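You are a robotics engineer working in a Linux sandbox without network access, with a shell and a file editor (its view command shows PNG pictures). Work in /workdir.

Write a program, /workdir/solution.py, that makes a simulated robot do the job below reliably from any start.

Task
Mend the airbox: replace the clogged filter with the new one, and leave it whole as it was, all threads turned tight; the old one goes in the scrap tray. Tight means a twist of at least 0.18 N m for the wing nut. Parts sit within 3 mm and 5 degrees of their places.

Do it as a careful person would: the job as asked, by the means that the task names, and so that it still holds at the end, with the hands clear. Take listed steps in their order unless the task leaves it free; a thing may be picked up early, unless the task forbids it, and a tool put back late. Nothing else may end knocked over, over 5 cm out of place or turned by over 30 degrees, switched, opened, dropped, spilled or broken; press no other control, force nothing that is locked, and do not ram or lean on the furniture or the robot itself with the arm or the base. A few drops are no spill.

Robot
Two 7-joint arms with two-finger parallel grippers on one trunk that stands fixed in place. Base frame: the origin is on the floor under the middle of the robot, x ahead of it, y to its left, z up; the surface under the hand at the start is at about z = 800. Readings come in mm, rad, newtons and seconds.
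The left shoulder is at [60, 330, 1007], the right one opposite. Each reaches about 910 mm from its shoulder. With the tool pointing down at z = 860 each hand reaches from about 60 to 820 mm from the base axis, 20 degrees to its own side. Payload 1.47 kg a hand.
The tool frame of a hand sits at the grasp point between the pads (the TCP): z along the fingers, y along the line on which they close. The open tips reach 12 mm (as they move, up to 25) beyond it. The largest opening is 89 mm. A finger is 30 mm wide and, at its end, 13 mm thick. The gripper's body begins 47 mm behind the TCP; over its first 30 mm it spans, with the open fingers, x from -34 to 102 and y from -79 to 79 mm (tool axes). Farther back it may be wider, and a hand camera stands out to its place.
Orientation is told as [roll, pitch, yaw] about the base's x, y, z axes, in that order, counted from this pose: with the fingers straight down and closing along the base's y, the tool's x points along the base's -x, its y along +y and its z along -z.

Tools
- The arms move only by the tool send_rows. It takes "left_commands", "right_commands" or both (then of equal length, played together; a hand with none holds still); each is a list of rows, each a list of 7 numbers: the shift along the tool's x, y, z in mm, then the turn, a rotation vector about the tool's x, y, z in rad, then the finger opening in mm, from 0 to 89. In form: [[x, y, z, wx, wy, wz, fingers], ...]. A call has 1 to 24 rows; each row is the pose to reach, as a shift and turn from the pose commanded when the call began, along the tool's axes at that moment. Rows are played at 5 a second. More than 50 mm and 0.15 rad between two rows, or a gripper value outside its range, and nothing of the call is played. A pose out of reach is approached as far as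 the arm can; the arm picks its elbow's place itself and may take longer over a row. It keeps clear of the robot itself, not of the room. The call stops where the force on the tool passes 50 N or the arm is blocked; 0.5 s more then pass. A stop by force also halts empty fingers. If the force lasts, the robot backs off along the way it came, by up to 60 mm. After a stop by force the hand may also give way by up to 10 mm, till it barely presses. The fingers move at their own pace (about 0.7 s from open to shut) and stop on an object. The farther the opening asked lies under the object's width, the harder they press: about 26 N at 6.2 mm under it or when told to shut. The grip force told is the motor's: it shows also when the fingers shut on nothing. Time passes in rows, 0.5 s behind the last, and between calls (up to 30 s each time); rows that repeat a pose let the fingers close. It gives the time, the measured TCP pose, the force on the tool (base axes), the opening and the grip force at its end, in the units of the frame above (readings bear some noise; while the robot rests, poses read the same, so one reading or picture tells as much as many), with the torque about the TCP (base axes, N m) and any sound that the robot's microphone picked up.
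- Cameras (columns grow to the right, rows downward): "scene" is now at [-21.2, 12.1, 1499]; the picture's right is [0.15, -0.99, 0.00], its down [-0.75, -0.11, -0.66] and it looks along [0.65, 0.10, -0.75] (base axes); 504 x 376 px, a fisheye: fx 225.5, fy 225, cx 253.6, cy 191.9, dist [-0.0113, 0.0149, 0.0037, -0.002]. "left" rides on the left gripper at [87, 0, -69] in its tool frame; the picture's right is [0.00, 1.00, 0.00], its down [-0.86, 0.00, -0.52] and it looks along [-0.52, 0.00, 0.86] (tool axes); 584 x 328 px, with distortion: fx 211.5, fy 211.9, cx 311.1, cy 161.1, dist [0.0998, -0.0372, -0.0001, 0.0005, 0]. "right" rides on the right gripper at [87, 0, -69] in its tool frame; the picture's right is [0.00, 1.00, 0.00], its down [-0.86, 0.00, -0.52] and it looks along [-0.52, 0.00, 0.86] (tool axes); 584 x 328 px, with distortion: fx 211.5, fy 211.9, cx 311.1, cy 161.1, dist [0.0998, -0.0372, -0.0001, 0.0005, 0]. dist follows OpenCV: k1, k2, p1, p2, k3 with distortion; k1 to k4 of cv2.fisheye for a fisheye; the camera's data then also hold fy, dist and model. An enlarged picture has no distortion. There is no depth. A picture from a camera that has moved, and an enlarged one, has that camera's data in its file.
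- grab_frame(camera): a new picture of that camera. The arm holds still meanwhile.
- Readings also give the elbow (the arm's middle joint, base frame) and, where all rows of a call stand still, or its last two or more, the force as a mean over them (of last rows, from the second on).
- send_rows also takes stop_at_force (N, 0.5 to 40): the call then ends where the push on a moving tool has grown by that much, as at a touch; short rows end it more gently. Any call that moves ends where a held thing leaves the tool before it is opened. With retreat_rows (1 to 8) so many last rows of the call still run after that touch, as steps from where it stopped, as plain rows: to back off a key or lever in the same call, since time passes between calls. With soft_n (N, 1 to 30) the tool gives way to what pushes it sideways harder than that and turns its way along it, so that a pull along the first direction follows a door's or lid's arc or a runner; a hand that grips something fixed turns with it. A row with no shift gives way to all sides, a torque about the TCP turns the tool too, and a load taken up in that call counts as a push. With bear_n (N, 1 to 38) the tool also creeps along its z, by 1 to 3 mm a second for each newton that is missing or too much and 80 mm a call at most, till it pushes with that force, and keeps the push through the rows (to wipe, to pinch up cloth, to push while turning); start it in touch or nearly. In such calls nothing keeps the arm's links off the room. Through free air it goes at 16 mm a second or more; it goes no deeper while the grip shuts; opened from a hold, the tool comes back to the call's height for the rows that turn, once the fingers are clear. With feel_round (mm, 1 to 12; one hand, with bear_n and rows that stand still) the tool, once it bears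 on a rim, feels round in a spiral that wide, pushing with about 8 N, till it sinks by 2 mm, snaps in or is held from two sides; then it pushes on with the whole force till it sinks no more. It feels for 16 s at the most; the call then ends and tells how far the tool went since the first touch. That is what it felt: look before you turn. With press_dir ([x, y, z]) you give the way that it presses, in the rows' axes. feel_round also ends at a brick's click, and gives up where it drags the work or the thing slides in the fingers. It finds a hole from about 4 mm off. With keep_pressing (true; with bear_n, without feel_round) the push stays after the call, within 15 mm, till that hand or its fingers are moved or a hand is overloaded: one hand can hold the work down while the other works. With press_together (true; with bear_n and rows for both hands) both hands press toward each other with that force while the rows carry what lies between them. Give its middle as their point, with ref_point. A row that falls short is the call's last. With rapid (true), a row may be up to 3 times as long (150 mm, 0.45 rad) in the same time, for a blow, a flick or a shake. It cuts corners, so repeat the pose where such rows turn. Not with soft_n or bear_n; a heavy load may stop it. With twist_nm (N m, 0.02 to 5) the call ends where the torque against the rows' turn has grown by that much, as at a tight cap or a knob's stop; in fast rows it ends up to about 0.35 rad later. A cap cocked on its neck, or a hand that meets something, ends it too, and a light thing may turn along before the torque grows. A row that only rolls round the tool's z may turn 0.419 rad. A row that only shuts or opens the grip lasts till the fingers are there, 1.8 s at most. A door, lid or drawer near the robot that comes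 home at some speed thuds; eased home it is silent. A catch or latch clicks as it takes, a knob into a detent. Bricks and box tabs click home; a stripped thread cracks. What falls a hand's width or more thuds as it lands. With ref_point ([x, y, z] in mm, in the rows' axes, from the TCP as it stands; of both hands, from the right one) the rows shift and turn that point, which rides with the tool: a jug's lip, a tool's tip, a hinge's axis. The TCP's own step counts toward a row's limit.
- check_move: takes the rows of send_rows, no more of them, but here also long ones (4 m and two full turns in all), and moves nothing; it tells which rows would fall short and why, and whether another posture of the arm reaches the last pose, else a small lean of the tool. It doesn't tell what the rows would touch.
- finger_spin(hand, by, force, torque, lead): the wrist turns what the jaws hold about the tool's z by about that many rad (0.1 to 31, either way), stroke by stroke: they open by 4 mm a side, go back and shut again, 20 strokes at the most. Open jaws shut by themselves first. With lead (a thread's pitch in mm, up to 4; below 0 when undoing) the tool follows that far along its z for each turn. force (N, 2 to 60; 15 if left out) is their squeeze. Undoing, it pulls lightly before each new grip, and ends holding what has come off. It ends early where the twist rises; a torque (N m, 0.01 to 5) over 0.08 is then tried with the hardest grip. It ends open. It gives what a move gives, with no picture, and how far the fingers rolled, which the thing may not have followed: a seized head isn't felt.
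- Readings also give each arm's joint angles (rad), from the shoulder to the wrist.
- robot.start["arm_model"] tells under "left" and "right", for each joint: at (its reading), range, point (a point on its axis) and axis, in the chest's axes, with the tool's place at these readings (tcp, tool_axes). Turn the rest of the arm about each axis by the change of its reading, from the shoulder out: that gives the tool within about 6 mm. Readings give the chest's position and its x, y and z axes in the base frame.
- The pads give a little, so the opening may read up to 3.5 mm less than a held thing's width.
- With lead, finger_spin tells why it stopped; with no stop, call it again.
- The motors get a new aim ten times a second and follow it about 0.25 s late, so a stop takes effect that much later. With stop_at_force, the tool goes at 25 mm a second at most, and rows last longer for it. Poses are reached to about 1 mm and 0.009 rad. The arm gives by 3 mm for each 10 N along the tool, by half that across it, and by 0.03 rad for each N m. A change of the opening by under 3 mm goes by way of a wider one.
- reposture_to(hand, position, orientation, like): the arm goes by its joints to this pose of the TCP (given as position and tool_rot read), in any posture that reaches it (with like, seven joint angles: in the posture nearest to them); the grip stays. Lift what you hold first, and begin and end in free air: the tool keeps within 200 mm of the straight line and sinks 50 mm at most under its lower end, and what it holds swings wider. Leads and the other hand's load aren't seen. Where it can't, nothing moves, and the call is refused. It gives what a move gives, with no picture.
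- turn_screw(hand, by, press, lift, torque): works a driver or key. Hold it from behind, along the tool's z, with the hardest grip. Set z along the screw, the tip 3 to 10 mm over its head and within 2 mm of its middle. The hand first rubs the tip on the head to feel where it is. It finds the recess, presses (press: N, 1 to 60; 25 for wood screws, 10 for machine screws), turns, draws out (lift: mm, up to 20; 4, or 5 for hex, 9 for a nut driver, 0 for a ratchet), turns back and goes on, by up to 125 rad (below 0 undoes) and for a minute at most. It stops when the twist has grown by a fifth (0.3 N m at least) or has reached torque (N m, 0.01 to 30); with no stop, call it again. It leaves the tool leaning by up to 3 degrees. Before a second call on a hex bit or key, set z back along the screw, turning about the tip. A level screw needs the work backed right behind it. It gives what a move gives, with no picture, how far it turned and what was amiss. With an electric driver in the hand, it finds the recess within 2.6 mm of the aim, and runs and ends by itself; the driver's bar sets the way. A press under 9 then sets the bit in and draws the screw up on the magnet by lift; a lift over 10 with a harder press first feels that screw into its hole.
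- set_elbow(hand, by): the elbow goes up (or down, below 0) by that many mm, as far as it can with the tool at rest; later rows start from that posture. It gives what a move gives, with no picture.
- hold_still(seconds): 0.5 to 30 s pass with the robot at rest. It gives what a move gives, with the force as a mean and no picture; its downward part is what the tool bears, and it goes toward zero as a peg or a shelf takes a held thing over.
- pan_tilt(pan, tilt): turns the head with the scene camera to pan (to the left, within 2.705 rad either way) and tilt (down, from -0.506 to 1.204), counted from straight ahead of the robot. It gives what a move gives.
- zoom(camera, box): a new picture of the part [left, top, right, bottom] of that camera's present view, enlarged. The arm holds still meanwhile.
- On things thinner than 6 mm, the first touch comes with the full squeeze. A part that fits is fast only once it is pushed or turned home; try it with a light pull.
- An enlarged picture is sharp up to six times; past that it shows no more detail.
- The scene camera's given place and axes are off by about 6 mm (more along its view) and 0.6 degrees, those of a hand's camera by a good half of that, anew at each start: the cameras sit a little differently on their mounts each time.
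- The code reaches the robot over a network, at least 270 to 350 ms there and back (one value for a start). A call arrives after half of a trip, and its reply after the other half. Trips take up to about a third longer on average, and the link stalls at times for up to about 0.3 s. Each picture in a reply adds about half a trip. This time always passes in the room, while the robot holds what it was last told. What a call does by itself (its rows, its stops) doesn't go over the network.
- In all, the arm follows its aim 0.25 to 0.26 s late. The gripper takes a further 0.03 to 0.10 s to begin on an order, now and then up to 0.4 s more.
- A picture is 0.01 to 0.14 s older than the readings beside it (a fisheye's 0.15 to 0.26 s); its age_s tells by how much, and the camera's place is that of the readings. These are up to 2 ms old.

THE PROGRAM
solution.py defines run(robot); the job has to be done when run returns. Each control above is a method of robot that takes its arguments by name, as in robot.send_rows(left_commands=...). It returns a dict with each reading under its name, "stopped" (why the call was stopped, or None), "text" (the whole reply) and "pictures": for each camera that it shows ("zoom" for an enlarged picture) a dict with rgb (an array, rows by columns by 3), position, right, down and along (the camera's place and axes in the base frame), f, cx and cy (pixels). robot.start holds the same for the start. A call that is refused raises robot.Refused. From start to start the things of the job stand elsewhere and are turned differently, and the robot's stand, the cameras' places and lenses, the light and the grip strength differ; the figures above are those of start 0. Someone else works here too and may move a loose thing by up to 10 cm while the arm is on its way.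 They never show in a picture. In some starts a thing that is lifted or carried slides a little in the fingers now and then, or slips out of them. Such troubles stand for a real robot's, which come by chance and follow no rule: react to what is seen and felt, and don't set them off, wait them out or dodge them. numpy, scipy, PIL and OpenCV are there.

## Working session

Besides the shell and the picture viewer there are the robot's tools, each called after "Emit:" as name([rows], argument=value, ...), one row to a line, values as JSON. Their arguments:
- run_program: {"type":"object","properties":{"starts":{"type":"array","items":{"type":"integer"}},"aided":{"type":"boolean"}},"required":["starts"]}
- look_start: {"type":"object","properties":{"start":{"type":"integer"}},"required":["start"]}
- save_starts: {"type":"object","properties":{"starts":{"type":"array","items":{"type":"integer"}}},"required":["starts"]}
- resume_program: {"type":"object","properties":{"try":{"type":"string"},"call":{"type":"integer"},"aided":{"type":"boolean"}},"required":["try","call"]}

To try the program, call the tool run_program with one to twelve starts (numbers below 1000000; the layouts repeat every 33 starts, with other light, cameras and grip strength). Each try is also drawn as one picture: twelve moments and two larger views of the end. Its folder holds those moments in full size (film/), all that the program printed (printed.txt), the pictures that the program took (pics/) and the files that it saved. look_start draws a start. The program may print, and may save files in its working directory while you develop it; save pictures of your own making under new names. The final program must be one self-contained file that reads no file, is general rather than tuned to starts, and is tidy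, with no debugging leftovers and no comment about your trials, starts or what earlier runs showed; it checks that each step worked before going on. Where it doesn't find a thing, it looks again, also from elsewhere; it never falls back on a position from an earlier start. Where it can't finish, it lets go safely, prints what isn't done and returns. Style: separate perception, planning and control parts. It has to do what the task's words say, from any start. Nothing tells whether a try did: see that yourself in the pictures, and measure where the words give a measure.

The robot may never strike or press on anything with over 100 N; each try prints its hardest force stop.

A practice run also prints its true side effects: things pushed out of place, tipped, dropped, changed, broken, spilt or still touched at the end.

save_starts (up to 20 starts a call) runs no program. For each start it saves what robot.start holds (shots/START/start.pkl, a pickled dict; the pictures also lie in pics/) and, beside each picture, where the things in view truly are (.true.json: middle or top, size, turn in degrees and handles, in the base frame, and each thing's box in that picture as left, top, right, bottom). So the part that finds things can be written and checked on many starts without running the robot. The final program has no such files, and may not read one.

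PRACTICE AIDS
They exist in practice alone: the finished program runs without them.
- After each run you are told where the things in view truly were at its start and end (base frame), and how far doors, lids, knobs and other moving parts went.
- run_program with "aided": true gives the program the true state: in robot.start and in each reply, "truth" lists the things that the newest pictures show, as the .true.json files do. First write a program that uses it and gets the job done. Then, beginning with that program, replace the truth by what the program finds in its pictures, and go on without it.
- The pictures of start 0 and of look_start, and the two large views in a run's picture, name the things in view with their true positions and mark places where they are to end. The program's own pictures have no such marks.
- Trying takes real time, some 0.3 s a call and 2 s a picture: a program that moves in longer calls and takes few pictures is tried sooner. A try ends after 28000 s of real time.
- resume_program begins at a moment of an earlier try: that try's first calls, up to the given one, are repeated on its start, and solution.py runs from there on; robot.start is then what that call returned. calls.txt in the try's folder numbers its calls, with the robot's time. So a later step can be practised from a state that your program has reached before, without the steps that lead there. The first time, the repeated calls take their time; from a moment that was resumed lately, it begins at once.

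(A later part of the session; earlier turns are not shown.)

```bash
cd /workdir && cat src/c_percept.py
```

```text
# ================================================================ perception

def ramp(value, zero, one):
    return np.clip((value - zero) / (one - zero), 0, 1)


def sample(image, pixels):
    """The nearest pixel's value; the image's border stands for all that lies outside it."""
    columns = np.clip(pixels[..., 0] + 0.5, 0, image.shape[1] - 1).astype(int)
    rows = np.clip(pixels[..., 1] + 0.5, 0, image.shape[0] - 1).astype(int)
    return image[rows, columns]


def framed(image):
    image[[0, -1]] = image[:, [0, -1]] = 0
    return image


class View:
    """A picture with its camera. `hiding` lists (part, pose) of what stands in the way."""

    def __init__(self, picture, frame=None, hiding=()):
        self.picture, self.hiding = picture, list(hiding)
        self.frame = self.given_frame(picture) if frame is None else frame
        self.size = np.array(picture["rgb"].shape[1::-1])
        self.focal = np.array([picture["f"], picture.get("fy", picture["f"])])
        self.centre = np.array([picture["cx"], picture["cy"]])
        self._edges, self._colours = {}, {}

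    @staticmethod
    def given_frame(picture):
        axes = np.column_stack([picture[name] for name in ("right", "down", "along")])
        return pose(picture["position"], Rotation.from_matrix(axes).as_matrix())

    @property
    def eye(self):
        return self.frame[:3, 3]

    def project(self, points):
        local = carry(inverse(self.frame), points)
        off_axis = np.linalg.norm(local[..., :2], axis=-1, keepdims=True) + 1e-9
        angle = np.arctan2(off_axis, local[..., 2:])
        model, k = self.picture.get("model"), self.picture.get("dist")
        if model == "fisheye":
            radius = angle * np.polyval([*k[::-1], 1], np.minimum(angle, 1.5) ** 2)
        else:
            radius = np.tan(np.minimum(angle, 1.5))
            if model is not None:
                radius = radius * np.polyval([k[4], k[1], k[0], 1], np.minimum(radius, 1.6) ** 2)
        return local[..., :2] / off_axis * radius * self.focal + self.centre

    def contains(self, pixels, margin=2):
        return np.all((pixels >= margin) & (pixels <= self.size - 1 - margin), -1)

    def pixels_per_mm(self, point):
        steps = self.project(point + np.eye(3)) - self.project(point)
        return np.sqrt(np.prod(np.linalg.svd(steps, compute_uv=False)))

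    def edge_field(self, blur=0.0):
        """Edges as complex numbers: the angle is twice that of the gradient, the size is 0 to 1."""
        blur = round(blur * 2) / 2
        if blur not in self._edges:
            if blur:
                sharp = self.edge_field()
                parts = cv2.GaussianBlur(np.dstack([sharp.real, sharp.imag]), (0, 0), blur)
                field = (parts[..., 0] + 1j * parts[..., 1]) * np.hypot(1, blur / 1.5)
                field /= np.maximum(abs(field), 1)
            else:
                image = cv2.GaussianBlur(np.sqrt(self.picture["rgb"].astype(np.float32) + 8), (0, 0), 0.8)
                gradient = cv2.Scharr(image, -1, 1, 0) / 32 + 1j * cv2.Scharr(image, -1, 0, 1) / 32
                energy = np.mean(abs(gradient) ** 2, -1)
                field = np.mean(gradient ** 2, -1) / (energy + 4 * np.median(energy) + 0.01)
            self._edges[blur] = framed(field.astype(np.complex64))
        return self._edges[blur]

    def colour(self, name):
        """How well each pixel fits a colour's name, from -1 to 1."""
        if not self._colours:
            image = cv2.GaussianBlur(self.picture["rgb"].astype(np.float32) / 255, (0, 0), 0.7)
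            hue, strength, _ = np.moveaxis(cv2.cvtColor(image, cv2.COLOR_RGB2HSV), -1, 0)
            hue = wrap(hue, 360)
            fits = {"red": ramp(hue, -20, -8) * ramp(hue, 30, 22) * ramp(strength, 0.25, 0.45),
                    "yellow": ramp(hue, 26, 34) * ramp(hue, 70, 55) * ramp(strength, 0.25, 0.45),
                    "grey": ramp(strength, 0.35, 0.18)}
            self._colours = {key: framed(2 * fit - 1) for key, fit in fits.items()}
        return self._colours[name]


SIGHT_STEPS = np.concatenate([np.arange(1.5, 20, 1.2), np.arange(20, 50, 2.5), np.arange(50, 150, 5.0)])


def in_sight(view, points, things):
    """Which points no thing, given as (part, pose), hides from the camera."""
    rays = points[:, None] + unit(view.eye - points)[:, None] * SIGHT_STEPS[:, None]
    hidden = np.zeros(len(points), bool)
    for part, frame in things:
        hidden[~hidden] = part.holds(carry(inverse(frame), rays[~hidden])).any(1)
    return ~hidden


def visible_edges(view, part, frame, others=(), most=None):
    """Points and directions of the part's edges that face the camera, and which of them nothing hides."""
    points, directions = part.edges(carry(inverse(frame), view.eye))
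    every = 1 + len(points) // (2 * most) if most else 1
    points, directions = carry(frame, points[::every]), directions[::every] @ frame[:3, :3].T
    facing = in_sight(view, points, [(part, frame)])
    points, directions = points[facing], directions[facing]
    return points, directions, in_sight(view, points, [*others, *view.hiding])


def edge_normals(view, points, directions):
    along = view.project(points + directions) - view.project(points)
    return unit(along[:, ::-1] * [1, -1])


def doubled(normals):
    """Times an edge field's value, this gives how well that edge lies across the normal."""
    return ((normals[..., 0] - 1j * normals[..., 1]) ** 2).astype(np.complex64)


def match(view, part, frame, others=(), shifts=np.zeros((1, 3)), blur=0.0, most=None):
    """How well edges and colours fit the part at a pose, and at shifts from it; each up to 1.

    What is hidden doesn't count, as long as a third of the part shows.
    """
    def mean(image, points, seen, factor=1.0):
        pixels = view.project(points[seen] + shifts[:, None])
        shown = np.maximum(view.contains(pixels).sum(1), len(points) / 3 + 1)
        return (sample(image, pixels) * factor).real.sum(1) / shown

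    points, directions, seen = visible_edges(view, part, frame, others, most)
    edges = mean(view.edge_field(blur), points, seen, doubled(edge_normals(view, points[seen], directions[seen])))
    colours = []
    for name, skin in part.skins():
        skin = carry(frame, skin[::1 + len(skin) // (most or 400)])
        skin = skin[in_sight(view, skin, [(part, frame)])]
        colours.append(mean(view.colour(name), skin, in_sight(view, skin, [*others, *view.hiding])))
    return edges, np.mean(colours, 0) if colours else np.ones(len(shifts))


def likeness(view, part, frame, others=(), **options):
    edges, colours = match(view, part, frame, others, **options)
    return np.maximum(edges, 0) * ramp(colours, -0.6, 0.6)


def refine(views, part, frame, slack, others=(), reach=3.0):
    """Moves a pose till the part's edges lie on those of the pictures.

    slack tells how far the pose may be off: along x, y, z (mm) and about them (rad).
    reach (mm) is how far from an expected edge a real one is sought at first.
    """
    slack = np.maximum(np.asarray(slack, float), 1e-6)
    pivot = carry(frame, part.height / 2 * UP)
    change = np.zeros(6)

    def moved():
        return pose(pivot + change[:3], turn(change[3:])) @ shifted(frame, -pivot)

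    for width in np.geomspace(reach, 0.25, 6):
        before = moved()
        outlines = [visible_edges(view, part, before, others) for view in views]
        for _ in range(5):
            since = moved() @ inverse(before)
            normal_matrix, right_side = np.diag(slack ** -2.0), -change / slack ** 2
            for view, (points, directions, seen) in zip(views, outlines):
                points, directions = carry(since, points[seen]), directions[seen] @ since[:3, :3].T
                pixels, normals = view.project(points), edge_normals(view, points, directions)
                miss, weight = nearest_edges(view, pixels, normals, max(width * view.pixels_per_mm(pivot), 1.0))
                slope = np.stack([np.sum((view.project(points + axis) - pixels) * normals, 1) for axis in np.eye(3)], 1)
                slope = np.hstack([slope, np.cross(points - pivot - change[:3], slope)])
                normal_matrix += slope.T @ (slope * weight[:, None])
                right_side += slope.T @ (weight * miss)
            change += np.linalg.solve(normal_matrix, right_side)
    return moved()


def nearest_edges(view, pixels, normals, spread):
    """How far along each normal the picture has an edge, in pixels, and the weight that this deserves."""
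    offsets = np.linspace(-2.5, 2.5, 2 * int(2.5 * spread) + 5) * spread
    probes = pixels[:, None] + normals[:, None] * offsets[:, None]
    field = map_coordinates(view.edge_field(), [probes[..., 1], probes[..., 0]], order=1)
    support = np.maximum((field * doubled(normals)[:, None]).real, 0) ** 2 * np.exp(-0.5 * (offsets / spread) ** 2)
    weight = support.max(1, initial=0) * view.contains(pixels, spread) / (5 * spread) ** 2
    return support @ offsets / (support.sum(1) + 1e-6), weight


@dataclass
class Sighting:
    frame: np.ndarray
    score: float


def has_colour(view, part, centre, reach):
    """Whether the part's colours show near a place, as much as a part there would give."""
    steps = np.arange(-reach, reach + 1, 4.0)
    pixels = view.project(centre + np.stack(np.meshgrid(steps, steps, [0, part.height]), -1))
    return all(np.sum(sample(view.colour(name), pixels) > 0) * 16 > 0.15 * part.radius ** 2 for name, _ in part.skins())


def search(view, part, rest, reach, others=(), count=3):
    """The likeliest places of a part that rests as in the pose `rest`, within `reach` of that pose."""
    scale = view.pixels_per_mm(rest[:3, 3])
    step = max(part.radius / 9, min(1.2 / scale, 6.0))
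    period = 2 * np.pi if tilt_of(rest) % np.pi > 0.1 else part.period
    yaws = np.linspace(0, period, 1 + int(period * part.radius / (1.6 * step)), endpoint=False)
    tiles = int(np.ceil(7 * reach / np.linalg.norm(view.eye - rest[:3, 3])))
    half = reach / tiles
    steps = np.linspace(-half, half, 2 * int(half / step) + 3)
    shifts = np.stack(np.meshgrid(steps, steps, [0]), -1).reshape(-1, 3)
    found = []
    for x, y in itertools.product(np.linspace(half - reach, reach - half, tiles), repeat=2):
        centre = rest[:3, 3] + (x, y, 0)
        if not has_colour(view, part, centre, half + part.radius):
            continue
        for yaw in yaws:
            frame = pose(centre, turn(yaw * UP) @ rest[:3, :3])
            scores = likeness(view, part, frame, shifts=shifts, blur=0.5 * step * view.pixels_per_mm(centre), most=150)
            found.append(Sighting(shifted(frame, shifts[scores.argmax()]), scores.max()))
    best = []
    for sighting in sorted(found, key=lambda sighting: -sighting.score):
        if len(best) < count and all(apart(sighting.frame, other.frame) > part.radius / 2 for other in best):
            best.append(sighting)
    for sighting in best:
        sighting.frame = refine([view], part, sighting.frame, (9, 9, 3, 0, 0, 0.2 * bool(period)), others, step)
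        sighting.score = likeness(view, part, sighting.frame, others)[0]
    return sorted(best, key=lambda sighting: -sighting.score)


def agreed(sightings, tolerance=45.0):
    """Of sightings from several cameras, the one that the others back best; its score is their sum."""
    backed = [Sighting(one.frame, one.score + sum(other.score for other in sightings
                                                  if apart(one.frame, other.frame) < tolerance))
              for one in sightings]
    return max(backed, key=lambda sighting: sighting.score, default=None)


def search_in_hand(view, part, held):
    """The pose of a held part in the tool's frame. It may have slid along the pads, or swung between them."""
    pad = np.array([0, 0, 18.0])
    shifts = np.stack(np.meshgrid(np.arange(-12, 12.1), [0], np.arange(-6, 24.1)), -1).reshape(-1, 3)
    blur = 0.5 * view.pixels_per_mm(pad)
    spins = np.arange(-0.3, 0.31, 0.15) if part.period else [0]
    starts = []
    for swing, spin in itertools.product(np.arange(-0.5, 0.51, 0.1), spins):
        frame = pose(pad, turn((0, swing, 0))) @ shifted(held, -pad) @ upright((0, 0, 0), spin)
        scores = likeness(view, part, frame, shifts=shifts, blur=blur, most=150)
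        starts.append(Sighting(shifted(frame, shifts[scores.argmax()]), scores.max()))
    starts = [held] + [start.frame for start in sorted(starts, key=lambda start: -start.score)[:3]]
    frames = [refine([view], part, start, (4, 0.5, 4, 0.01, 0.15, 0.2 * bool(part.period)), reach=1.5)
              for start in starts]
    return max((Sighting(frame, likeness(view, part, frame)[0]) for frame in frames), key=lambda one: one.score)


def bench_edges(views, centre):
    """Long straight edges in the bench's plane, as (outward direction, distance from the centre)."""
    angles, distances = np.radians(np.arange(0, 360, 1.5)), np.arange(85, 330, 3.0)
    outward, along = heading(angles), heading(angles + np.pi / 2)[:, None, None]
    points = centre + outward[:, None, None] * distances[:, None, None] + along * np.arange(-155, 160, 10.0)[:, None]
    strength = 0
    for view in views:
        pixels = view.project(points)
        normals = unit((view.project(points + along) - pixels)[..., ::-1] * [1, -1])
        response = (sample(view.edge_field(1.0), pixels) * doubled(normals)).real
        stretches = np.sort(response.reshape(len(angles), len(distances), 4, -1).mean(-1), -1)
        strength = np.maximum(strength, stretches[..., :3].mean(-1))
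    peaks = (strength > 0.65) & (strength == maximum_filter(strength, (13, 5), mode=("wrap", "nearest")))
    return [(outward[row], distances[column]) for row, column in zip(*np.nonzero(peaks))]


def clutter(views, point, radius):
    """How busy the bench looks round a point, from 0 to 1, in the view that shows it calmest."""
    disc = point + (np.linspace(0.2, 1, 5)[:, None, None] * radius * heading(np.arange(0, 6.2, 0.3))).reshape(-1, 3)
    levels = [abs(sample(view.edge_field(1.0), view.project(disc))).mean()
              for view in views if view.contains(view.project(disc)).all()]
    return min(levels, default=1.0)


def calibrate(mount, tools, seen, box, bench):
    """The camera's true mount and the airbox's true pose.

    tools are the tool's poses from which the airbox was seen, and seen its poses in the camera's frame.
    """
    def unpack(values):
        return mount @ pose(values[:3], turn(values[3:6])), upright(box[:3, 3] + values[6:9], yaw_of(box) + values[9])

    def misses(values):
        camera, airbox = unpack(values)
        terms = [values[:3] / 4, values[3:6] / 0.007, [(airbox[2, 3] - bench) / 0.4]]
        for tool, relative in zip(tools, seen):
            estimate = tool @ camera @ relative
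            terms.append((carry(estimate, 95 * UP) - carry(airbox, 95 * UP)) / 0.7)
            terms.append(turn_between(airbox, estimate) / 0.007)
        return np.concatenate(terms)

    rough = least_squares(misses, np.zeros(10), x_scale="jac", loss="soft_l1")
    fit = least_squares(misses, rough.x, x_scale="jac", loss="cauchy", f_scale=2.5)
    return unpack(fit.x)
```

```bash
cd /workdir && cat src/d_plan.py
```

```text
# ================================================================ planning

@dataclass
class Grip:
    width: float        # of the part between the pads
    opening: float      # of the fingers as they come
    floor: float        # how far above the part's foot the finger tips end
    most_tilt: float    # of the tool against the part's axis


FILTER_GRIP = Grip(56, 82, 33, 1.05)
GRIPS = {NUT: Grip(15, 42, 2, 0.36), COVER: Grip(36.6, 62, 63, 0.9), NEW_FILTER: FILTER_GRIP, OLD_FILTER: FILTER_GRIP}
TRAVEL_HEIGHT = 90.0    # above the bench: over every loose thing, wherever it has got to
MOST_STRETCH = 0.978    # of the arm's full length
MOST_WIND = 2.65        # of the wrist, either way


def tool_rotation(spin, tilt=0.0):
    """Fingers down, turned about the vertical; a positive tilt lifts the camera's side."""
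    return turn(spin * UP) @ turn((0, tilt, 0)) @ FINGERS_DOWN


def spin_and_lean(tool):
    """Splits a tool's turn into one about the vertical and a level rotation vector that follows it."""
    whole = Rotation.from_matrix(tool[:3, :3] @ FINGERS_DOWN)
    spin = 2 * np.arctan2(*whole.as_quat()[2:])
    return spin, (whole * Rotation.from_rotvec(-spin * UP)).as_rotvec()


def grasp(part, spin=0.0, tilt=0.0):
    """The tool's pose in the part's frame."""
    grip, rotation = GRIPS[part], tool_rotation(spin, tilt)
    tip = finger_tip(grip.width)
    on_axis = (np.clip(-30 * tilt, -6, 6), 0, tip - min(10, (part.height - grip.floor) / 2))
    tool = pose(-rotation @ on_axis, rotation)
    return raised(tool, grip.floor - carry(tool, [(-15, 0, tip), (15, 0, tip)])[:, 2].min())


def hand_cloud(opening):
    """Points on the outside of the gripper and its camera, in the tool's frame."""
    tip, side = finger_tip(opening), opening / 2
    grids = [((-15, -7, 0, 7, 15), (side, side + 6, side + 12), (tip, tip - 20)),
             ((-16, -8, 0, 8, 16), (side + 18, side + 25), (tip - 16, -30)),
             (np.linspace(-34, 102, 15), np.linspace(0, 79, 9), (-47,)),
             (np.linspace(-48, 118, 9), np.linspace(0, 79, 5), (-77, -130))]
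    half = np.array([point for grid in grids for point in itertools.product(*grid)])
    return np.concatenate([half, half * (1, -1, 1)])


class Reach:
    """What an arm can reach, worked out from the robot's own model of it."""

    def __init__(self, model, chest):
        points, axes = np.array(model["point"]), np.array(model["axis"])
        wrist = np.array(model["tool_axes"]) @ (points[5] - model["tcp"])
        self.shoulder = points[0] + chest
        self.behind, self.aside = -wrist[2], np.hypot(*wrist[:2])
        self.length = np.linalg.norm(points[3] - points[0]) + np.linalg.norm(points[5] - points[3])
        self.first_sense, self.last_sense = np.sign(axes[0, 2]), -np.sign(axes[6] @ model["tool_axes"][2])

    def bearing(self, point):
        return np.arctan2(*(point - self.shoulder)[1::-1])

    def stretch(self, tool):
        """The wrist's distance from the shoulder as a share of the arm's length."""
        line = tool[:3, 3] - self.behind * tool[:3, 2] - self.shoulder
        along = line @ tool[:3, 2]
        return np.hypot(along, np.sqrt(line @ line - along ** 2) - self.aside) / self.length

    def wind(self, tool):
        """The wrist's turn from its middle, where the camera is on the far side."""
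        return wrap(spin_and_lean(tool)[0] - self.bearing(tool[:3, 3]) - np.pi)

    def spin_for(self, point, wind):
        return self.bearing(point) + np.pi + wind

    def allows(self, tool):
        return 0.3 < self.stretch(tool) < MOST_STRETCH and abs(self.wind(tool)) < MOST_WIND

    def posture(self, tool):
        """Rough joint angles with the arm in one upright plane and the elbow up."""
        stretch = self.stretch(tool)
        return [self.first_sense * self.bearing(tool[:3, 3]), 1.8 * stretch - 1.15, 0.0, 2.4 * stretch - 0.5, 0.0,
                1.2, self.last_sense * self.wind(tool)]

    def looking_at(self, point, distance, wind=0.0, tilt=0.0):
        """A pose with the fingers aimed at a point, leaning outward as far as the arm needs."""
        across = heading(self.bearing(point) - np.pi / 2)
        for lean in np.arange(tilt, 1.1, 0.08):
            rotation = turn(lean * across) @ tool_rotation(self.spin_for(point, wind))
            tool = pose(point - distance * rotation[:, 2], rotation)
            if self.allows(tool):
                return tool
        return None

    def between(self, start, end, count):
        """Poses on the straight line, with the wrist turning the way that stays within its range."""
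        leans = [spin_and_lean(tool)[1] for tool in (start, end)]
        spins = [self.spin_for(tool[:3, 3], self.wind(tool)) for tool in (start, end)]
        return [pose(start[:3, 3] + share * (end[:3, 3] - start[:3, 3]),
                     turn(leans[0] + share * (leans[1] - leans[0])) @ tool_rotation(np.interp(share, (0, 1), spins)))
                for share in np.linspace(0, 1, count)]


class Skyline:
    """A map of the heights of what stands on the bench."""

    CELL, HALF = 2.0, 520.0

    def __init__(self, centre, things):
        self.bench, self.corner = centre[2], centre[:2] - self.HALF
        size = int(2 * self.HALF / self.CELL)
        self._grown = {0: np.zeros((size, size), np.float32)}
        for part, frame in things:
            points = carry(frame, part.cloud)
            cells = np.clip((points[:, :2] - self.corner) / self.CELL + 0.5, 1, size - 2).astype(int)
            np.maximum.at(self._grown[0], (cells[:, 1], cells[:, 0]), points[:, 2] - self.bench)

    def headroom(self, points, gap):
        """How far the points are above everything that stands within `gap` of them."""
        if gap not in self._grown:
            width = 2 * int(gap / self.CELL) + 1
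            self._grown[gap] = cv2.dilate(self._grown[0], cv2.getStructuringElement(cv2.MORPH_ELLIPSE, (width, width)))
        tops = self.bench + sample(self._grown[gap], (points[:, :2] - self.corner) / self.CELL)
        return np.min(points[:, 2] - tops)


@dataclass
class Place:
    frame: np.ndarray
    cost: float = 0.0


class Planner:
    """Chooses grasps, places and routes for one arm, among the things as last seen."""

    def __init__(self, reach, bench):
        self.reach, self.bench = reach, bench

    def skyline(self, without=None):
        things = self.bench.things(without) + [(BOX_FITTINGS, self.bench.box)]
        return Skyline(self.bench.box[:3, 3], things)

    def route(self, start, end, cloud, skyline):
        """Up, over everything on the way, to above the end."""
        count = 2 + int(max(apart(start, end) / 12, abs(self.reach.wind(end) - self.reach.wind(start)) / 0.12))
        line = self.reach.between(start, end, count)
        heights = []
        for tool in line:
            points = carry(tool, cloud)
            lift = max(17 - skyline.headroom(points, 14), skyline.bench + TRAVEL_HEIGHT - points[:, 2].min(), 0)
            heights.append(tool[2, 3] + lift)
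        heights = np.minimum(np.maximum.accumulate(heights), np.maximum.accumulate(heights[::-1])[::-1])
        return [at_height(tool, z) for tool, z in zip(line, heights)]

    def hand_cost(self, tool, cloud, skyline):
        """How awkward a pose of the hand is; infinite where it won't do."""
        points = carry(tool, cloud)
        stretch = self.reach.stretch(raised(tool, max(0, skyline.bench + TRAVEL_HEIGHT - points[:, 2].min())))
        if stretch > MOST_STRETCH or skyline.headroom(points, 4) < 0 or not self.reach.allows(tool):
            return np.inf
        low = points[points[:, 2] < skyline.bench + 170]
        straying = np.linalg.norm(low[:, :2] - self.bench.box[:2, 3], axis=1).max(initial=0)
        return (40 * (skyline.headroom(points, 10) < 0) + 15 * (skyline.headroom(points, 22) < 0)
                + 0.6 * max(0, straying - 250) + 500 * max(0, stretch - 0.94) + 4 * abs(self.reach.wind(tool)))

    def grasps(self, part, frame, skyline):
        """(cost, tool's pose in the part's frame), the best first."""
        grip = GRIPS[part]
        spins = (0, np.pi) if part.period else np.radians(np.arange(0, 360, 15))
        options, cloud = [], hand_cloud(grip.opening)
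        for spin, tilt in itertools.product(spins, np.radians(np.arange(-50, 61, 10))):
            if abs(tilt) <= grip.most_tilt:
                hold = grasp(part, spin, tilt)
                tool = frame @ hold
                if abs(tool[2, 1]) < 0.3 and tool[2, 2] < -0.4:
                    cost = 50 * abs(tilt) / grip.most_tilt + 10 * (tilt < 0) + 100 * abs(tool[2, 1])
                    options.append((cost + self.hand_cost(tool, cloud, skyline), hold))
        return sorted((option for option in options if option[0] < np.inf), key=lambda option: option[0])

    def placings(self, part, hold, places, skyline):
        """(cost, the part's pose) for each place and turn at which it can be let go with this hold."""
        cloud = hand_cloud(GRIPS[part].opening)
        turn_cost = 300 if part is COVER else 8
        for place, angle in itertools.product(places, np.radians(np.arange(-150, 181, 30))):
            frame = place.frame @ upright((0, 0, 0), angle)
            cost = place.cost + turn_cost * abs(angle) + self.hand_cost(frame @ hold, cloud, skyline)
            if cost < np.inf:
                yield cost, frame

    def carry_route(self, part, start, hold, frame, skyline):
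        """The tool's route with the part in hand, or None where it leaves the arm's reach."""
        cloud = np.concatenate([hand_cloud(GRIPS[part].width), carry(inverse(hold), part.cloud[::2])])
        route = self.route(start, frame @ hold, cloud, skyline)
        return route if all(self.reach.stretch(tool) < MOST_STRETCH + 0.008 for tool in route) else None

    def choose_grasp(self, part, frame, places):
        """The hold that suits both taking the part and putting it down."""
        skyline = self.skyline(without=part)
        best_cost, best = np.inf, None
        for grasp_cost, hold in self.grasps(part, frame, skyline)[:60]:
            if grasp_cost >= best_cost:
                break
            for cost, goal in sorted(self.placings(part, hold, places, skyline), key=lambda option: option[0])[:3]:
                if grasp_cost + cost < best_cost and self.carry_route(part, frame @ hold, hold, goal, skyline):
                    best_cost, best = grasp_cost + cost, hold
        return best

    def choose_place(self, part, tool, hold, places):
        """The part's pose at the best of the places, and the route to above it."""
        skyline = self.skyline(without=part)
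        for _, goal in sorted(self.placings(part, hold, places, skyline), key=lambda option: option[0]):
            route = self.carry_route(part, tool, hold, goal, skyline)
            if route:
                return goal, route
        return None, None

    def free_spots(self, part, yaw):
        """Bare places on the bench near the airbox, spread round it."""
        bench, skyline, spots = self.bench, self.skyline(without=part), []
        for distance, angle in itertools.product(np.arange(95, 200, 10), np.radians(np.arange(0, 360, 10))):
            offset = distance * heading(angle)
            frame = upright(bench.box[:3, 3] + offset, yaw)
            points = raised(frame, 1)[:3, 3] + part.cloud * (1, 1, 0)
            rim = min((reach - offset @ outward for outward, reach in bench.edges), default=999) - part.radius
            if rim < 30 or skyline.headroom(points, 14) < 0 or any(apart(frame, bad) < 50 for bad in bench.bad_spots):
                continue
            crowding = sum(max(0, other.radius + part.radius + 70 - apart(frame, place))
                           for other, place in bench.places.items()
                           if other is not part and other is not TRAY and apart(place, bench.box) > 20)
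            cost = (0.5 * distance + 0.8 * max(0, 90 - rim) + 1.2 * crowding + 25 * (skyline.headroom(points, 30) < 0)
                    + 100 * clutter(bench.views, frame[:3, 3], part.radius + 15))
            above = pose(frame[:3, 3] + (TRAVEL_HEIGHT + part.height) * UP, FINGERS_DOWN)
            spots.append(Place(frame, cost + 400 * max(0, self.reach.stretch(above) - 0.94)))
        chosen = []
        for spot in sorted(spots, key=lambda spot: spot.cost):
            if all(apart(spot.frame, other.frame) > 35 for other in chosen):
                chosen.append(spot)
        return chosen[:8]
```

```bash
cd /workdir && head -c 29000 src/e_control.py
```

```text
# ================================================================ control

BENCH_HEIGHT = 800.0
PITCH = 1.0             # of the stud's thread
TIGHT = 0.38            # N m: twice what the job asks, for the wrist's reading is noisy
SURE = 0.36             # the likeness from which a part counts as seen


class Trouble(Exception):
    """The job can't go on."""


class Astray(Trouble):
    """A part isn't where it was expected: look for it and try again."""


class Bench:
    """What is known of the bench and the things on it."""

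    def __init__(self):
        self.box = None
        self.places = {}
        self.edges, self.views, self.bad_spots = [], [], []

    def things(self, without=None):
        return [(OPEN_BOX, self.box)] + [(part, frame) for part, frame in self.places.items() if part is not without]

    def seat(self, height, yaw=0.0):
        return upright(self.box[:3, 3] + height * UP, yaw)

    def on_stud(self, frame):
        return np.linalg.norm(carry(inverse(frame), self.box[:3, 3] + 90 * UP)[:2]) < 14


class Arm:
    """One arm with its gripper and camera. It keeps track of the pose that it last asked for."""

    def __init__(self, robot, side):
        self.robot, self.side = robot, side
        self.reach = Reach(robot.start["arm_model"][side], np.array(robot.start["chest position"]))
        self.read(robot.start)
        self.aim, self.grip = self.measured, min(self.opening, 89.0)
        self.picture = robot.start["pictures"][side]
        self.mount = inverse(self.measured) @ View.given_frame(self.picture)

    def read(self, reply):
        rotation = Rotation.from_euler("xyz", reply[f"{self.side}_tool_rot"]).as_matrix() @ FINGERS_DOWN
        self.measured = pose(reply[f"{self.side}_position"], rotation)
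        self.opening, self.joints = reply[f"{self.side}_opening"], reply[f"{self.side}_joint angles"]
        self.force, self.torque = (np.array(reply[f"{self.side}_{name}"]) for name in ("wrist_force", "torque"))

    def send(self, rows, **options):
        """Plays rows; tells whether they were played to the end."""
        rows = [[float(value) for value in row] for row in rows]
        reply = self.robot.send_rows(**{f"{self.side}_commands": rows}, **options)
        self.read(reply)
        self.grip = rows[-1][6]
        self.aim = self.aim @ pose(rows[-1][:3], turn(rows[-1][3:6]))
        whole = not reply["stopped"] and "out of reach" not in reply["text"]
        if not whole or "bear_n" in options:
            self.aim = self.measured
        return whole

    def follow(self, goals, pace=36.0, grip=None, **options):
        """Moves through poses on straight lines, by `pace` mm a row at most; tells whether it got there."""
        grip = self.grip if grip is None else grip
        corners = [self.aim, *goals]
        legs = list(zip(corners, corners[1:]))
        lengths = [max(np.linalg.norm(end[:3, 3] - start[:3, 3]) / pace,
                       np.linalg.norm(turn_between(start, end)) / 0.125, 1e-6) for start, end in legs]
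        marks = np.concatenate([[0], np.cumsum(lengths)])
        stations = []
        for mark in np.linspace(0, marks[-1], int(np.ceil(marks[-1])) + 1)[1:]:
            index = min(np.searchsorted(marks, mark), len(legs)) - 1
            (start, end), share = legs[index], (mark - marks[index]) / lengths[index]
            stations.append(pose(start[:3, 3] + share * (end[:3, 3] - start[:3, 3]),
                                 start[:3, :3] @ turn(share * turn_between(start, end))))
        for first in range(0, len(stations), 24):
            rows = [[*carry(inverse(self.aim), station[:3, 3]), *turn_between(self.aim, station), grip]
                    for station in stations[first:first + 24]]
            if not self.send(rows, **options):
                return False
        return True

    def set_grip(self, opening):
        self.send([[0, 0, 0, 0, 0, 0, opening]] * 2)

    def reposture(self, tool, like):
        angles = Rotation.from_matrix(tool[:3, :3] @ FINGERS_DOWN).as_euler("xyz")
        reply = self.robot.reposture_to(hand=self.side, position=tool[:3, 3].tolist(), orientation=angles.tolist(),
                                        like=[float(angle) for angle in like])
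        self.read(reply)
        self.aim = self.measured if reply["stopped"] else tool

    def settle(self, tool):
        """A small move to an exact pose. It also rids the tracked pose of what stops have left in it."""
        try:
            self.reposture(tool, self.joints)
        except self.robot.Refused:
            self.follow([tool])

    def unfold_at(self, point, wind):
        """Goes by the joints to a pose high above the bench, in a posture that leaves every joint room."""
        tool = pose(point, tool_rotation(self.reach.spin_for(point, wind)))
        self.reposture(tool, self.reach.posture(tool))

    def stand_aside(self):
        point = self.reach.shoulder + (250, 200 * np.sign(self.reach.shoulder[1]), 190)
        self.unfold_at(point, np.clip(self.reach.wind(self.aim), -2, 2))

    def view_of(self, picture, tool):
        return View(picture, tool @ self.mount, [(fingers(self.opening), tool)])

    def overview(self):
        return self.view_of(self.robot.grab_frame(camera=self.side)["pictures"][self.side], self.aim)

    def close_up(self, point, radius):
        """An enlarged picture of the ball round a point."""
        wide = self.view_of(self.picture, self.aim)
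        half = np.clip(1.1 * radius * wide.pixels_per_mm(point), 40, (wide.size - 2) / 2)
        middle = np.clip(wide.project(point), half, wide.size - 1 - half)
        box = [int(value) for value in (*(middle - half), *(middle + half))]
        return self.view_of(self.robot.zoom(camera=self.side, box=box)["pictures"]["zoom"], self.aim)


class Lookout:
    """Finds things with the cameras, moving the head and the working arm to see them."""

    def __init__(self, robot, bench):
        self.robot, self.bench = robot, bench

    def first_views(self, arms):
        """Sets of views of the bench: those of the start, then the head's with the arms out of the way."""
        yield [View(self.robot.start["pictures"]["scene"])] + [arm.view_of(arm.picture, arm.aim) for arm in arms]
        for arm in arms:
            arm.stand_aside()
        for pan in (0.2, -0.5, 0.9):
            self.robot.pan_tilt(pan=pan, tilt=0.85)
            yield [View(self.robot.grab_frame(camera="scene")["pictures"]["scene"])] + [arm.overview() for arm in arms]

    def find_all(self, arms):
        """The rough places of the airbox, the new filter and the tray."""
        bench = self.bench
        for views in self.first_views(arms):
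            if bench.box is None:
                bench.box = self.best_of(views, CLOSED_BOX, upright((550, 100, BENCH_HEIGHT)), 480)
            for part in (NEW_FILTER, TRAY):
                if bench.box is not None and part not in bench.places:
                    frame = self.best_of(views, part, bench.seat(0), 360)
                    if frame is not None:
                        bench.places[part] = frame
            if len(bench.places) == 2:
                return
        raise Trouble("can't see the airbox, the new filter and the tray")

    @staticmethod
    def best_of(views, part, rest, reach):
        sighting = agreed([one for view in views for one in search(view, part, rest, reach) if one.score > 0.28])
        return sighting.frame if sighting and sighting.score > 2 * SURE else None

    def measure(self, arm, part, guess, reach=12.0, slack=(5, 5, 1, 0.004, 0.004)):
        """Looks closely at a part near a pose. Gives its pose, or None where it isn't there."""
        others = self.bench.things(without=part)
        view = arm.close_up(carry(guess, part.height / 2 * UP), np.hypot(part.radius, part.height / 2) + reach)
        slack = (*slack, 0.2 * bool(part.period))
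        starts = [guess] + [one.frame for one in search(view, part, guess, reach, others, count=2)]
        frames = [refine([view], part, start, slack, others, reach=2.0) for start in starts]
        scores = [likeness(view, part, frame, others)[0] for frame in frames]
        return frames[int(np.argmax(scores))] if max(scores) > SURE else None

    @staticmethod
    def in_hand(arm, part, hold):
        """The hold as it is now, or None where the part doesn't show between the fingers."""
        view = arm.close_up(carry(arm.aim @ inverse(hold), part.height / 2 * UP), part.radius + part.height / 4 + 14)
        sighting = search_in_hand(arm.view_of(view.picture, np.eye(4)), part, inverse(hold))
        return inverse(sighting.frame) if sighting.score > 0.25 else None

    def rests(self, part, near):
        """The ways in which a part may stand or lie on the bench near a point."""
        point = np.array([*near[:2], self.bench.box[2, 3]])
        yield upright(point)
        if part in (NEW_FILTER, OLD_FILTER, COVER):
            yield pose(point + part.radius * UP, turn((0, np.pi / 2, 0)))

    def spot(self, arm, part, near, reach):
        """Seeks a part from where the hand is. Gives its pose, or None."""
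        others = self.bench.things(without=part)
        view = arm.close_up(np.array([*near[:2], self.bench.box[2, 3] + 20]), reach + part.radius)
        twins = [frame for other, frame in others if part in GRIPS and GRIPS.get(other) is GRIPS[part]]
        for rest in self.rests(part, near):
            for sighting in search(view, part, rest, reach, others):
                if sighting.score > 0.22 and all(apart(sighting.frame, twin) > 30 for twin in twins):
                    frame = self.measure(arm, part, sighting.frame, slack=(9, 9, 6, 0.05, 0.05))
                    if frame is not None:
                        return frame
        return None


class Mechanic:
    """Does the steps of the job with one arm, and checks each by sight and feel."""

    SEATS = {OLD_FILTER: FILTER_SEAT, NEW_FILTER: FILTER_SEAT, COVER: COVER_SEAT, NUT: NUT_LOOSE}
    FIRST_TOUCH = {NEW_FILTER: 42.0, COVER: 65.0, NUT: 122.0}   # the foot's height where it may meet something

    def __init__(self, robot):
        self.arms = [Arm(robot, side) for side in ("left", "right")]
        self.bench = Bench()
        self.lookout = Lookout(robot, self.bench)
        self.arm = self.planner = self.in_hand = None

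    # ---- getting about

    def travel(self, tool, grip):
        """Takes the empty hand over everything to above a pose."""
        arm = self.arm
        route = self.planner.route(arm.aim, tool, hand_cloud(max(grip, arm.opening)), self.planner.skyline())
        if not (arm.follow(route[:1]) and arm.follow(route, grip=grip)):
            arm.unfold_at(np.array([*(arm.reach.shoulder + 420 * heading(arm.reach.bearing(tool[:3, 3])))[:2],
                                    self.bench.box[2, 3] + 290]), arm.reach.wind(tool))
            if not arm.follow([raised(route[-1], 30), route[-1]], grip=grip):
                raise Trouble("the arm can't get to where it has to work")

    def look_from(self, point, distance, wind=0.0, tilt=0.0):
        tool = self.arm.reach.looking_at(point, distance, wind, tilt)
        if tool is not None:
            self.travel(tool, 89)
        return tool is not None

    def lower(self, tool, force=4.0, gently=10.0):
        """Goes down to a pose, slowly over its last part. Tells whether it met something first."""
        arm = self.arm
        if arm.aim[2, 3] > tool[2, 3] + gently + 1:
            if not arm.follow([raised(tool, gently)], pace=5, stop_at_force=force + 2):
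                return True
        return not arm.follow([tool], pace=2, stop_at_force=force)

    # ---- finding things

    def get_ready(self):
        """Finds the things, chooses the arm, and learns where its camera and the stud truly are."""
        bench = self.bench
        self.lookout.find_all(self.arms)

        def strain(arm):
            distances = [np.linalg.norm((frame[:3, 3] - arm.reach.shoulder)[:2])
                         for frame in (bench.box, bench.places[NEW_FILTER], bench.places[TRAY])]
            return max(np.array(distances) / (660, 830, 790))

        self.arm, idle = sorted(self.arms, key=strain)
        self.planner = Planner(self.arm.reach, bench)
        idle.stand_aside()
        reach = self.arm.reach
        start = reach.shoulder + 420 * heading(reach.bearing(bench.box[:3, 3]))
        self.arm.unfold_at(np.array([*start[:2], BENCH_HEIGHT + 320]), np.sign(reach.wind(self.arm.aim)) * 2.2)
        bench.places[COVER] = bench.seat(COVER_SEAT)
        self.survey()
        for part in (NEW_FILTER, TRAY):
            self.find(part)

    def survey(self):
        """Looks at the airbox from all round: that shows the camera's mount, the stud and the bench's edges."""
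        arm, bench = self.arm, self.bench
        side = np.sign(arm.reach.wind(arm.aim))
        tools, seen, pictures = [], [], []
        for wind, distance, tilt in ((2.4, 130, 0), (2.4, 65, 0), (1.2, 65, 0), (0, 65, 0), (0, 90, 0.45),
                                     (0, 130, 0), (-1.2, 65, 0), (-2.4, 65, 0), (-2.4, 130, 0)):
            if not self.look_from(carry(bench.box, 110 * UP), distance, side * wind, tilt):
                continue
            if distance > 100:
                pictures.append((arm.overview().picture, arm.aim))
            view = arm.close_up(carry(bench.box, 65 * UP), 75 if tools else 130)
            guess = bench.box
            if not tools:
                guess = next((one.frame for one in search(view, CLOSED_BOX, guess, 55)), guess)
                guess = guess @ upright((0, 0, 0), np.pi * round(wrap(yaw_of(bench.box) - yaw_of(guess)) / np.pi))
            frame = refine([view], CLOSED_BOX, guess, (8, 8, 8, 0.02, 0.02, 0.1), reach=4)
            if likeness(view, CLOSED_BOX, frame)[0] > SURE:
                tools.append(arm.aim)
                seen.append(inverse(view.frame) @ frame)
                mount, bench.box = calibrate(arm.mount, tools, seen, frame, BENCH_HEIGHT)
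                bench.places[COVER] = bench.seat(COVER_SEAT)
        if len(tools) < 4:
            raise Trouble("can't make out the airbox from close by")
        arm.mount = mount
        bench.views = [arm.view_of(picture, tool) for picture, tool in pictures]
        bench.edges = bench_edges(bench.views, bench.box[:3, 3])
        bench.places[OLD_FILTER] = bench.seat(FILTER_SEAT)

    def find(self, part):
        """Looks for a part near where it was last known, then from other sides and farther round."""
        bench, arm = self.bench, self.arm
        last = bench.places.pop(part)
        centre = np.array([*last[:2, 3], bench.box[2, 3]])
        around = [centre + 170 * heading(angle) for angle in np.radians(np.arange(0, 360, 60))]
        around = [point for point in around if np.linalg.norm(point - bench.box[:3, 3]) < 330]
        for index, (near, wind) in enumerate([(centre, None), (centre, 0), (centre, 1.9), (centre, -1.9)]
                                             + [(point, 0) for point in around]):
            if wind is not None and not self.look_from(near, 215, wind):
                continue
            frame = None
            if part in self.SEATS and np.linalg.norm(near - bench.box[:3, 3]) < 60:
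                frame = self.lookout.measure(arm, part, bench.seat(self.SEATS[part]), slack=(3, 3, 6, 0.1, 0.1))
            if frame is None:
                frame = self.lookout.spot(arm, part, near, 125)
            if frame is not None:
                bench.places[part] = self.at_rest(frame)
                return
        raise Trouble(f"can't find the {part.name}")

    def at_rest(self, frame):
        """A measured pose, made exactly upright and put on the bench where it nearly is so."""
        if tilt_of(frame) < 0.07:
            frame = upright(frame[:3, 3], yaw_of(frame))
            if abs(frame[2, 3] - self.bench.box[2, 3]) < 4.5:
                return at_height(frame, self.bench.box[2, 3])
        return frame

    def confirm(self, part, **options):
        """Measures a part where it should be."""
        guess = self.bench.places[part]
        frame = self.lookout.measure(self.arm, part, guess, **options)
        if frame is None:
            raise Astray(f"the {part.name} isn't where it was")
        if part.period:
            frame = frame @ upright((0, 0, 0), np.pi * round(wrap(yaw_of(guess) - yaw_of(frame)) / np.pi))
        self.bench.places[part] = frame
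        return frame

    # ---- moving things

    def bring(self, part, places, arrived):
        """Takes a part to one of the places, again and again till it is seen to have arrived."""
        for _ in range(8):
            try:
                hold = self.take(part, places)
                self.put(part, hold, places)
                if arrived(self.confirm(part, slack=(5, 5, 4, 0.05, 0.05))):
                    return
            except Astray:
                self.in_hand = None
                self.find(part)
                if arrived(self.bench.places[part]):
                    return
        raise Trouble(f"the {part.name} doesn't get to its place")

    def take(self, part, places):
        """Grips a part. Gives the hold: the tool's pose in the part's frame."""
        arm, grip = self.arm, GRIPS[part]
        for _ in range(4):
            planned = self.at_rest(self.bench.places[part])
            hold = self.planner.choose_grasp(part, planned, places(planned))
            if hold is None:
                raise Trouble(f"no way to take the {part.name} and put it where it belongs")
            self.travel(raised(planned @ hold, part.height - grip.floor + 12), grip.opening)
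            arm.settle(arm.aim)
            frame = self.confirm(part)
            if apart(frame, planned) < 6 and np.linalg.norm(turn_between(frame, planned)) < 0.25:
                break
        else:
            raise Astray(f"the {part.name} doesn't stay put")
        tool = at_height(self.at_rest(frame), planned[2, 3]) @ hold
        arm.follow([at_height(tool, arm.aim[2, 3])])
        if self.lower(tool, force=5, gently=0):
            arm.follow([raised(arm.aim, 40)])
            raise Astray(f"the fingers met something on their way to the {part.name}")
        frame = self.confirm(part, reach=6)
        if apart(frame @ hold, arm.aim) > 1.2:
            arm.follow([at_height(self.at_rest(frame) @ hold, arm.aim[2, 3])])
        arm.set_grip(max(grip.width - 15, 0))
        if abs(arm.opening - grip.width + 0.5) > 3.5:
            arm.set_grip(grip.opening)
            raise Astray(f"the fingers didn't close on the {part.name}")
        self.in_hand = part
        return hold

    def carry_along(self, part, route, **options):
        """Moves with a part in hand; raises Astray where it has slipped out."""
        whole = self.arm.follow(route, **options)
        self.check_hold(part)
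        return whole

    def check_hold(self, part):
        if self.arm.opening < GRIPS[part].width - 5:
            self.bench.places[part] = at_height(self.arm.aim, self.bench.box[2, 3])
            raise Astray(f"the {part.name} slipped out of the fingers")

    def see_hold(self, part, hold):
        seen = self.lookout.in_hand(self.arm, part, hold)
        return hold if seen is None else seen

    def put(self, part, hold, places):
        """Carries the held part to one of the places, sets it down by feel and lets go."""
        arm, bench = self.arm, self.bench
        for _ in range(5):
            goal, route = self.planner.choose_place(part, arm.aim, hold, places(arm.aim @ inverse(hold)))
            if goal is None:
                raise Trouble(f"no way to put the {part.name} where it belongs")
            if bench.on_stud(arm.aim @ inverse(hold)) and arm.aim[2, 3] < route[0][2, 3] - 12:
                if not self.carry_along(part, [raised(arm.aim, 10)], pace=4, stop_at_force=12):
                    raise Trouble(f"the {part.name} doesn't come off")
            self.carry_along(part, route, pace=26)
            hold = self.see_hold(part, hold)
            if self.fit(part, hold, goal) if bench.on_stud(goal) else self.set_down(part, hold, goal):
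                break
        else:
            raise Trouble(f"can't set the {part.name} down")
        bench.places[part] = goal
        arm.set_grip(GRIPS[part].opening)
        self.in_hand = None
        arm.follow([raised(arm.aim, part.height - GRIPS[part].floor + 14)], pace=20)
        arm.settle(at_height(goal @ hold, arm.aim[2, 3]))

    def foot_height(self, hold):
        return (self.arm.measured @ inverse(hold))[2, 3] - self.bench.box[2, 3]

    def set_down(self, part, hold, goal):
        """Lowers the held part onto the bench or into the tray; tells whether it stands there."""
        arm, bench = self.arm, self.bench
        if part is OLD_FILTER:
            before = bench.places[TRAY]
            now = self.lookout.measure(arm, TRAY, before, reach=115, slack=(9, 9, 1, 0, 0))
            bench.places[TRAY] = before if now is None else self.at_rest(now)
            if apart(before, bench.places[TRAY]) > 12:
                return False
        self.carry_along(part, [at_height(goal @ hold, arm.aim[2, 3])])
        touched = self.lower(raised(goal @ hold, -8), force=3, gently=16)
        self.check_hold(part)
        if touched and self.foot_height(hold) < goal[2, 3] - bench.box[2, 3] + 6:
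            return True
        if touched and abs(self.foot_height(self.see_hold(part, hold)) - goal[2, 3] + bench.box[2, 3]) < 6:
            return True
        bench.bad_spots.append(goal)
        return False

    def fit(self, part, hold, goal):
        """Lowers the held part over the stud, feeling round for the hole; tells whether it went on."""
        arm, first_touch, seat = self.arm, self.FIRST_TOUCH[part], self.SEATS[part]
        offsets = [np.zeros(3)] + [radius * heading(2 * np.pi * index / count)
                                   for radius, count in ((1.3, 5), (2.6, 9)) for index in range(count)]
        self.carry_along(part, [at_height(goal @ hold, arm.aim[2, 3])])
        for offset in offsets:
            tool = shifted(goal @ hold, offset)
            above = raised(tool, first_touch + 5 - seat)
            self.carry_along(part, [above], pace=12)
            arm.settle(above)
            self.lower(raised(tool, -5), gently=first_touch + 10 - seat)
            self.check_hold(part)
            if seat + 3 < self.foot_height(hold) < first_touch - 9:
                self.lower(raised(tool, -5), force=9, gently=99)
            if self.foot_height(hold) < max(seat + 3, first_touch - 9):
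                return True
            self.carry_along(part, [at_height(arm.aim, above[2, 3])], pace=12)
            hold = self.see_hold(part, hold)
            if self.foot_height(hold) < first_touch:
                return False
        return False

    def park(self, part):
        bench = self.bench
        self.bring(part, lambda frame: self.planner.free_spots(part, yaw_of(frame)),
                   lambda frame: apart(frame, bench.box) > 70 + part.radius and tilt_of(frame) < 0.2
                   and frame[2, 3] < bench.box[2, 3] + 5 and not self.in_tray(frame))

    def in_tray(self, frame):
        x, y, z = carry(inverse(self.bench.places[TRAY]), frame[:3, 3])
        return abs(x) < 55 and abs(y) < 45 and z < 9

    def scrap(self, part):
        def places(frame):
            tray = self.bench.places[TRAY]
            return [Place(upright(carry(tray, (x, y, 4)), yaw_of(frame)), 1.5 * np.hypot(x, y))
                    for x, y in ((0, 0), (20, 0), (-20, 0), (0, 12), (0, -12))]

        self.bring(part, places, self.in_tray)

    def seat(self, part):
        seat = self.bench.seat(self.SEATS[part])
        tolerance = 0.2 if part is NUT else 0.045

        def places(frame):
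            return [Place(seat @ upright((0, 0, 0), 0 if part is COVER else yaw_of(frame)))]

        self.bring(part, places, lambda frame: apart(frame, seat) < 3 and abs(frame[2, 3] - seat[2, 3]) < 2.5
                   and tilt_of(frame) < tolerance)

    # ---- turning the nut

    def go_to_nut(self, height):
        """Puts the open fingers round the nut, along its wings. Gives the nut's height as seen."""
        arm, bench = self.arm, self.bench
        for wind in (0.0, 1.2, -1.2):
            self.look_from(carry(bench.box, 110 * UP), 60, wind)
            nut = self.lookout.measure(arm, NUT, bench.seat(height), reach=3, slack=(1, 1, 3, 0.02, 0.02))
            if nut is not None and apart(nut, bench.box) < 4:
                break
        else:
            raise Astray("the wing nut isn't on the stud")
        middle = arm.reach.spin_for(bench.box[:3, 3], 0)
        spin = middle + wrap(yaw_of(nut) - middle, np.pi)
        tool = bench.seat(height, spin) @ grasp(NUT)
        bench.places[NUT] = bench.seat(height, spin)
        self.travel(raised(tool, 25), GRIPS[NUT].opening)
        arm.settle(raised(tool, 25))
        if self.lower(tool, force=5, gently=0):
            raise Trouble("the fingers can't get round the wing nut")

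    def stroke(self, angle, press=0.0, **options):
        """Grips the nut and turns it along its thread; above 0 undoes. Tells whether it turned all the way."""
        count = 1 + int(abs(angle) / 0.4)
        rows = [[0, 0, 0, 0, 0, 0, 0]] * 2 + [[0, 0, press, 0, 0, 0, 0]] * bool(press)
        rows += [[0, 0, press - PITCH * part / (2 * np.pi), 0, 0, -part, 0]
                 for part in np.linspace(0, angle, count + 1)[1:]]
        whole = self.arm.send(rows + rows[-1:], **options)
        if abs(self.arm.opening - GRIPS[NUT].width) > 4:
            raise Astray("the fingers don't hold the wing nut by its hub")
        return whole

    def wind_back(self, angle, rise=0.0):
        """Opens the fingers and turns them back for the next stroke."""
        opening = GRIPS[NUT].opening
        rows = [[0, 0, -rise, 0, 0, -part, opening] for part in np.linspace(0, angle, 2 + int(abs(angle) / 0.4))]
        self.arm.send([[0, 0, 0, 0, 0, 0, opening]] * (abs(rise) > 0) + rows)

    def nut_is_free(self):
        """Pulls lightly at the held nut."""
        self.arm.send([[0, 0, -4.5, 0, 0, 0, 0]] * 4)
        free = self.arm.force[2] > -2.8
        self.arm.send([[0, 0, 4.5, 0, 0, 0, 0]])
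        return free

    def unscrew(self):
        arm, bench = self.arm, self.bench
        self.go_to_nut(NUT_SEAT)
        top = bench.box[2, 3] + NUT_LOOSE + grasp(NUT)[2, 3]
        for count in range(40):
            self.stroke(np.pi / 2 - arm.reach.wind(arm.aim))
            if (count % 4 == 3 or arm.aim[2, 3] > top - 0.4) and self.nut_is_free():
                bench.places[NUT] = bench.seat(NUT_LOOSE, spin_and_lean(arm.aim)[0] - 0.3)
                arm.set_grip(GRIPS[NUT].opening)
                return
            self.wind_back(-np.pi, rise=min(0, top - arm.aim[2, 3]))
        raise Trouble("the wing nut doesn't come loose")

    def screw_tight(self):
        arm = self.arm
        self.go_to_nut(NUT_LOOSE)
        self.stroke(-np.pi / 2 - arm.reach.wind(arm.aim), press=1.2)
        self.wind_back(np.pi, rise=1.2)
        for attempt in range(6):
            press = 1.2 + 0.3 * attempt
            self.stroke(-np.pi, press=press)
            self.wind_back(np.pi, rise=press)
            arm.set_grip(0)
            if not self.nut_is_free():
                break
        else:
            raise Astray("the wing nut's thread doesn't catch")
        for _ in range(30):
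            if not self.stroke(-np.pi / 2 - arm.reach.wind(arm.aim), twist_nm=0.22) and self.pull_tight():
                arm.set_grip(GRIPS[NUT].opening)
                return
            self.wind_back(np.pi)
        raise Trouble("the wing nut doesn't get tight")

    def pull_tight(self):
        """Turns on in small steps, reading the twist; False where the wrist has to go back first."""
        arm = self.arm
        while arm.reach.wind(arm.aim) > -2.5:
            arm.send([[0, 0, 0, 0, 0, 0.11, 0]] * 3)
            if arm.torque[2] > TIGHT:
                arm.send([[0, 0, 0, 0, 0, 0.02, 0]] * 3)
                if arm.torque[2] > TIGHT - 0.05:
                    return True
        return False

    # ---- the job

    def remove_nut(self):
        self.unscrew()
        self.park(NUT)

    def refit_nut(self):
        self.seat(NUT)
        self.screw_tight()
        self.arm.follow([raised(self.arm.aim, 35)])

    def let_go(self):
        """Sets down whatever is held and takes the hand clear."""
        arm = self.arm
        if arm is None:
            return
        if self.in_hand:
            self.lower(at_height(arm.aim, self.bench.box[2, 3] + 20), force=3)
        arm.set_grip(min(arm.opening + 24, 89))
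        arm.follow([raised(arm.aim, 50)])
        self.look_from(self.bench.box[:3, 3], 290, tilt=0.4)


def run(robot):
    mechanic = Mechanic(robot)
    steps = [("find the things", mechanic.get_ready),
             ("take off the wing nut", mechanic.r
```

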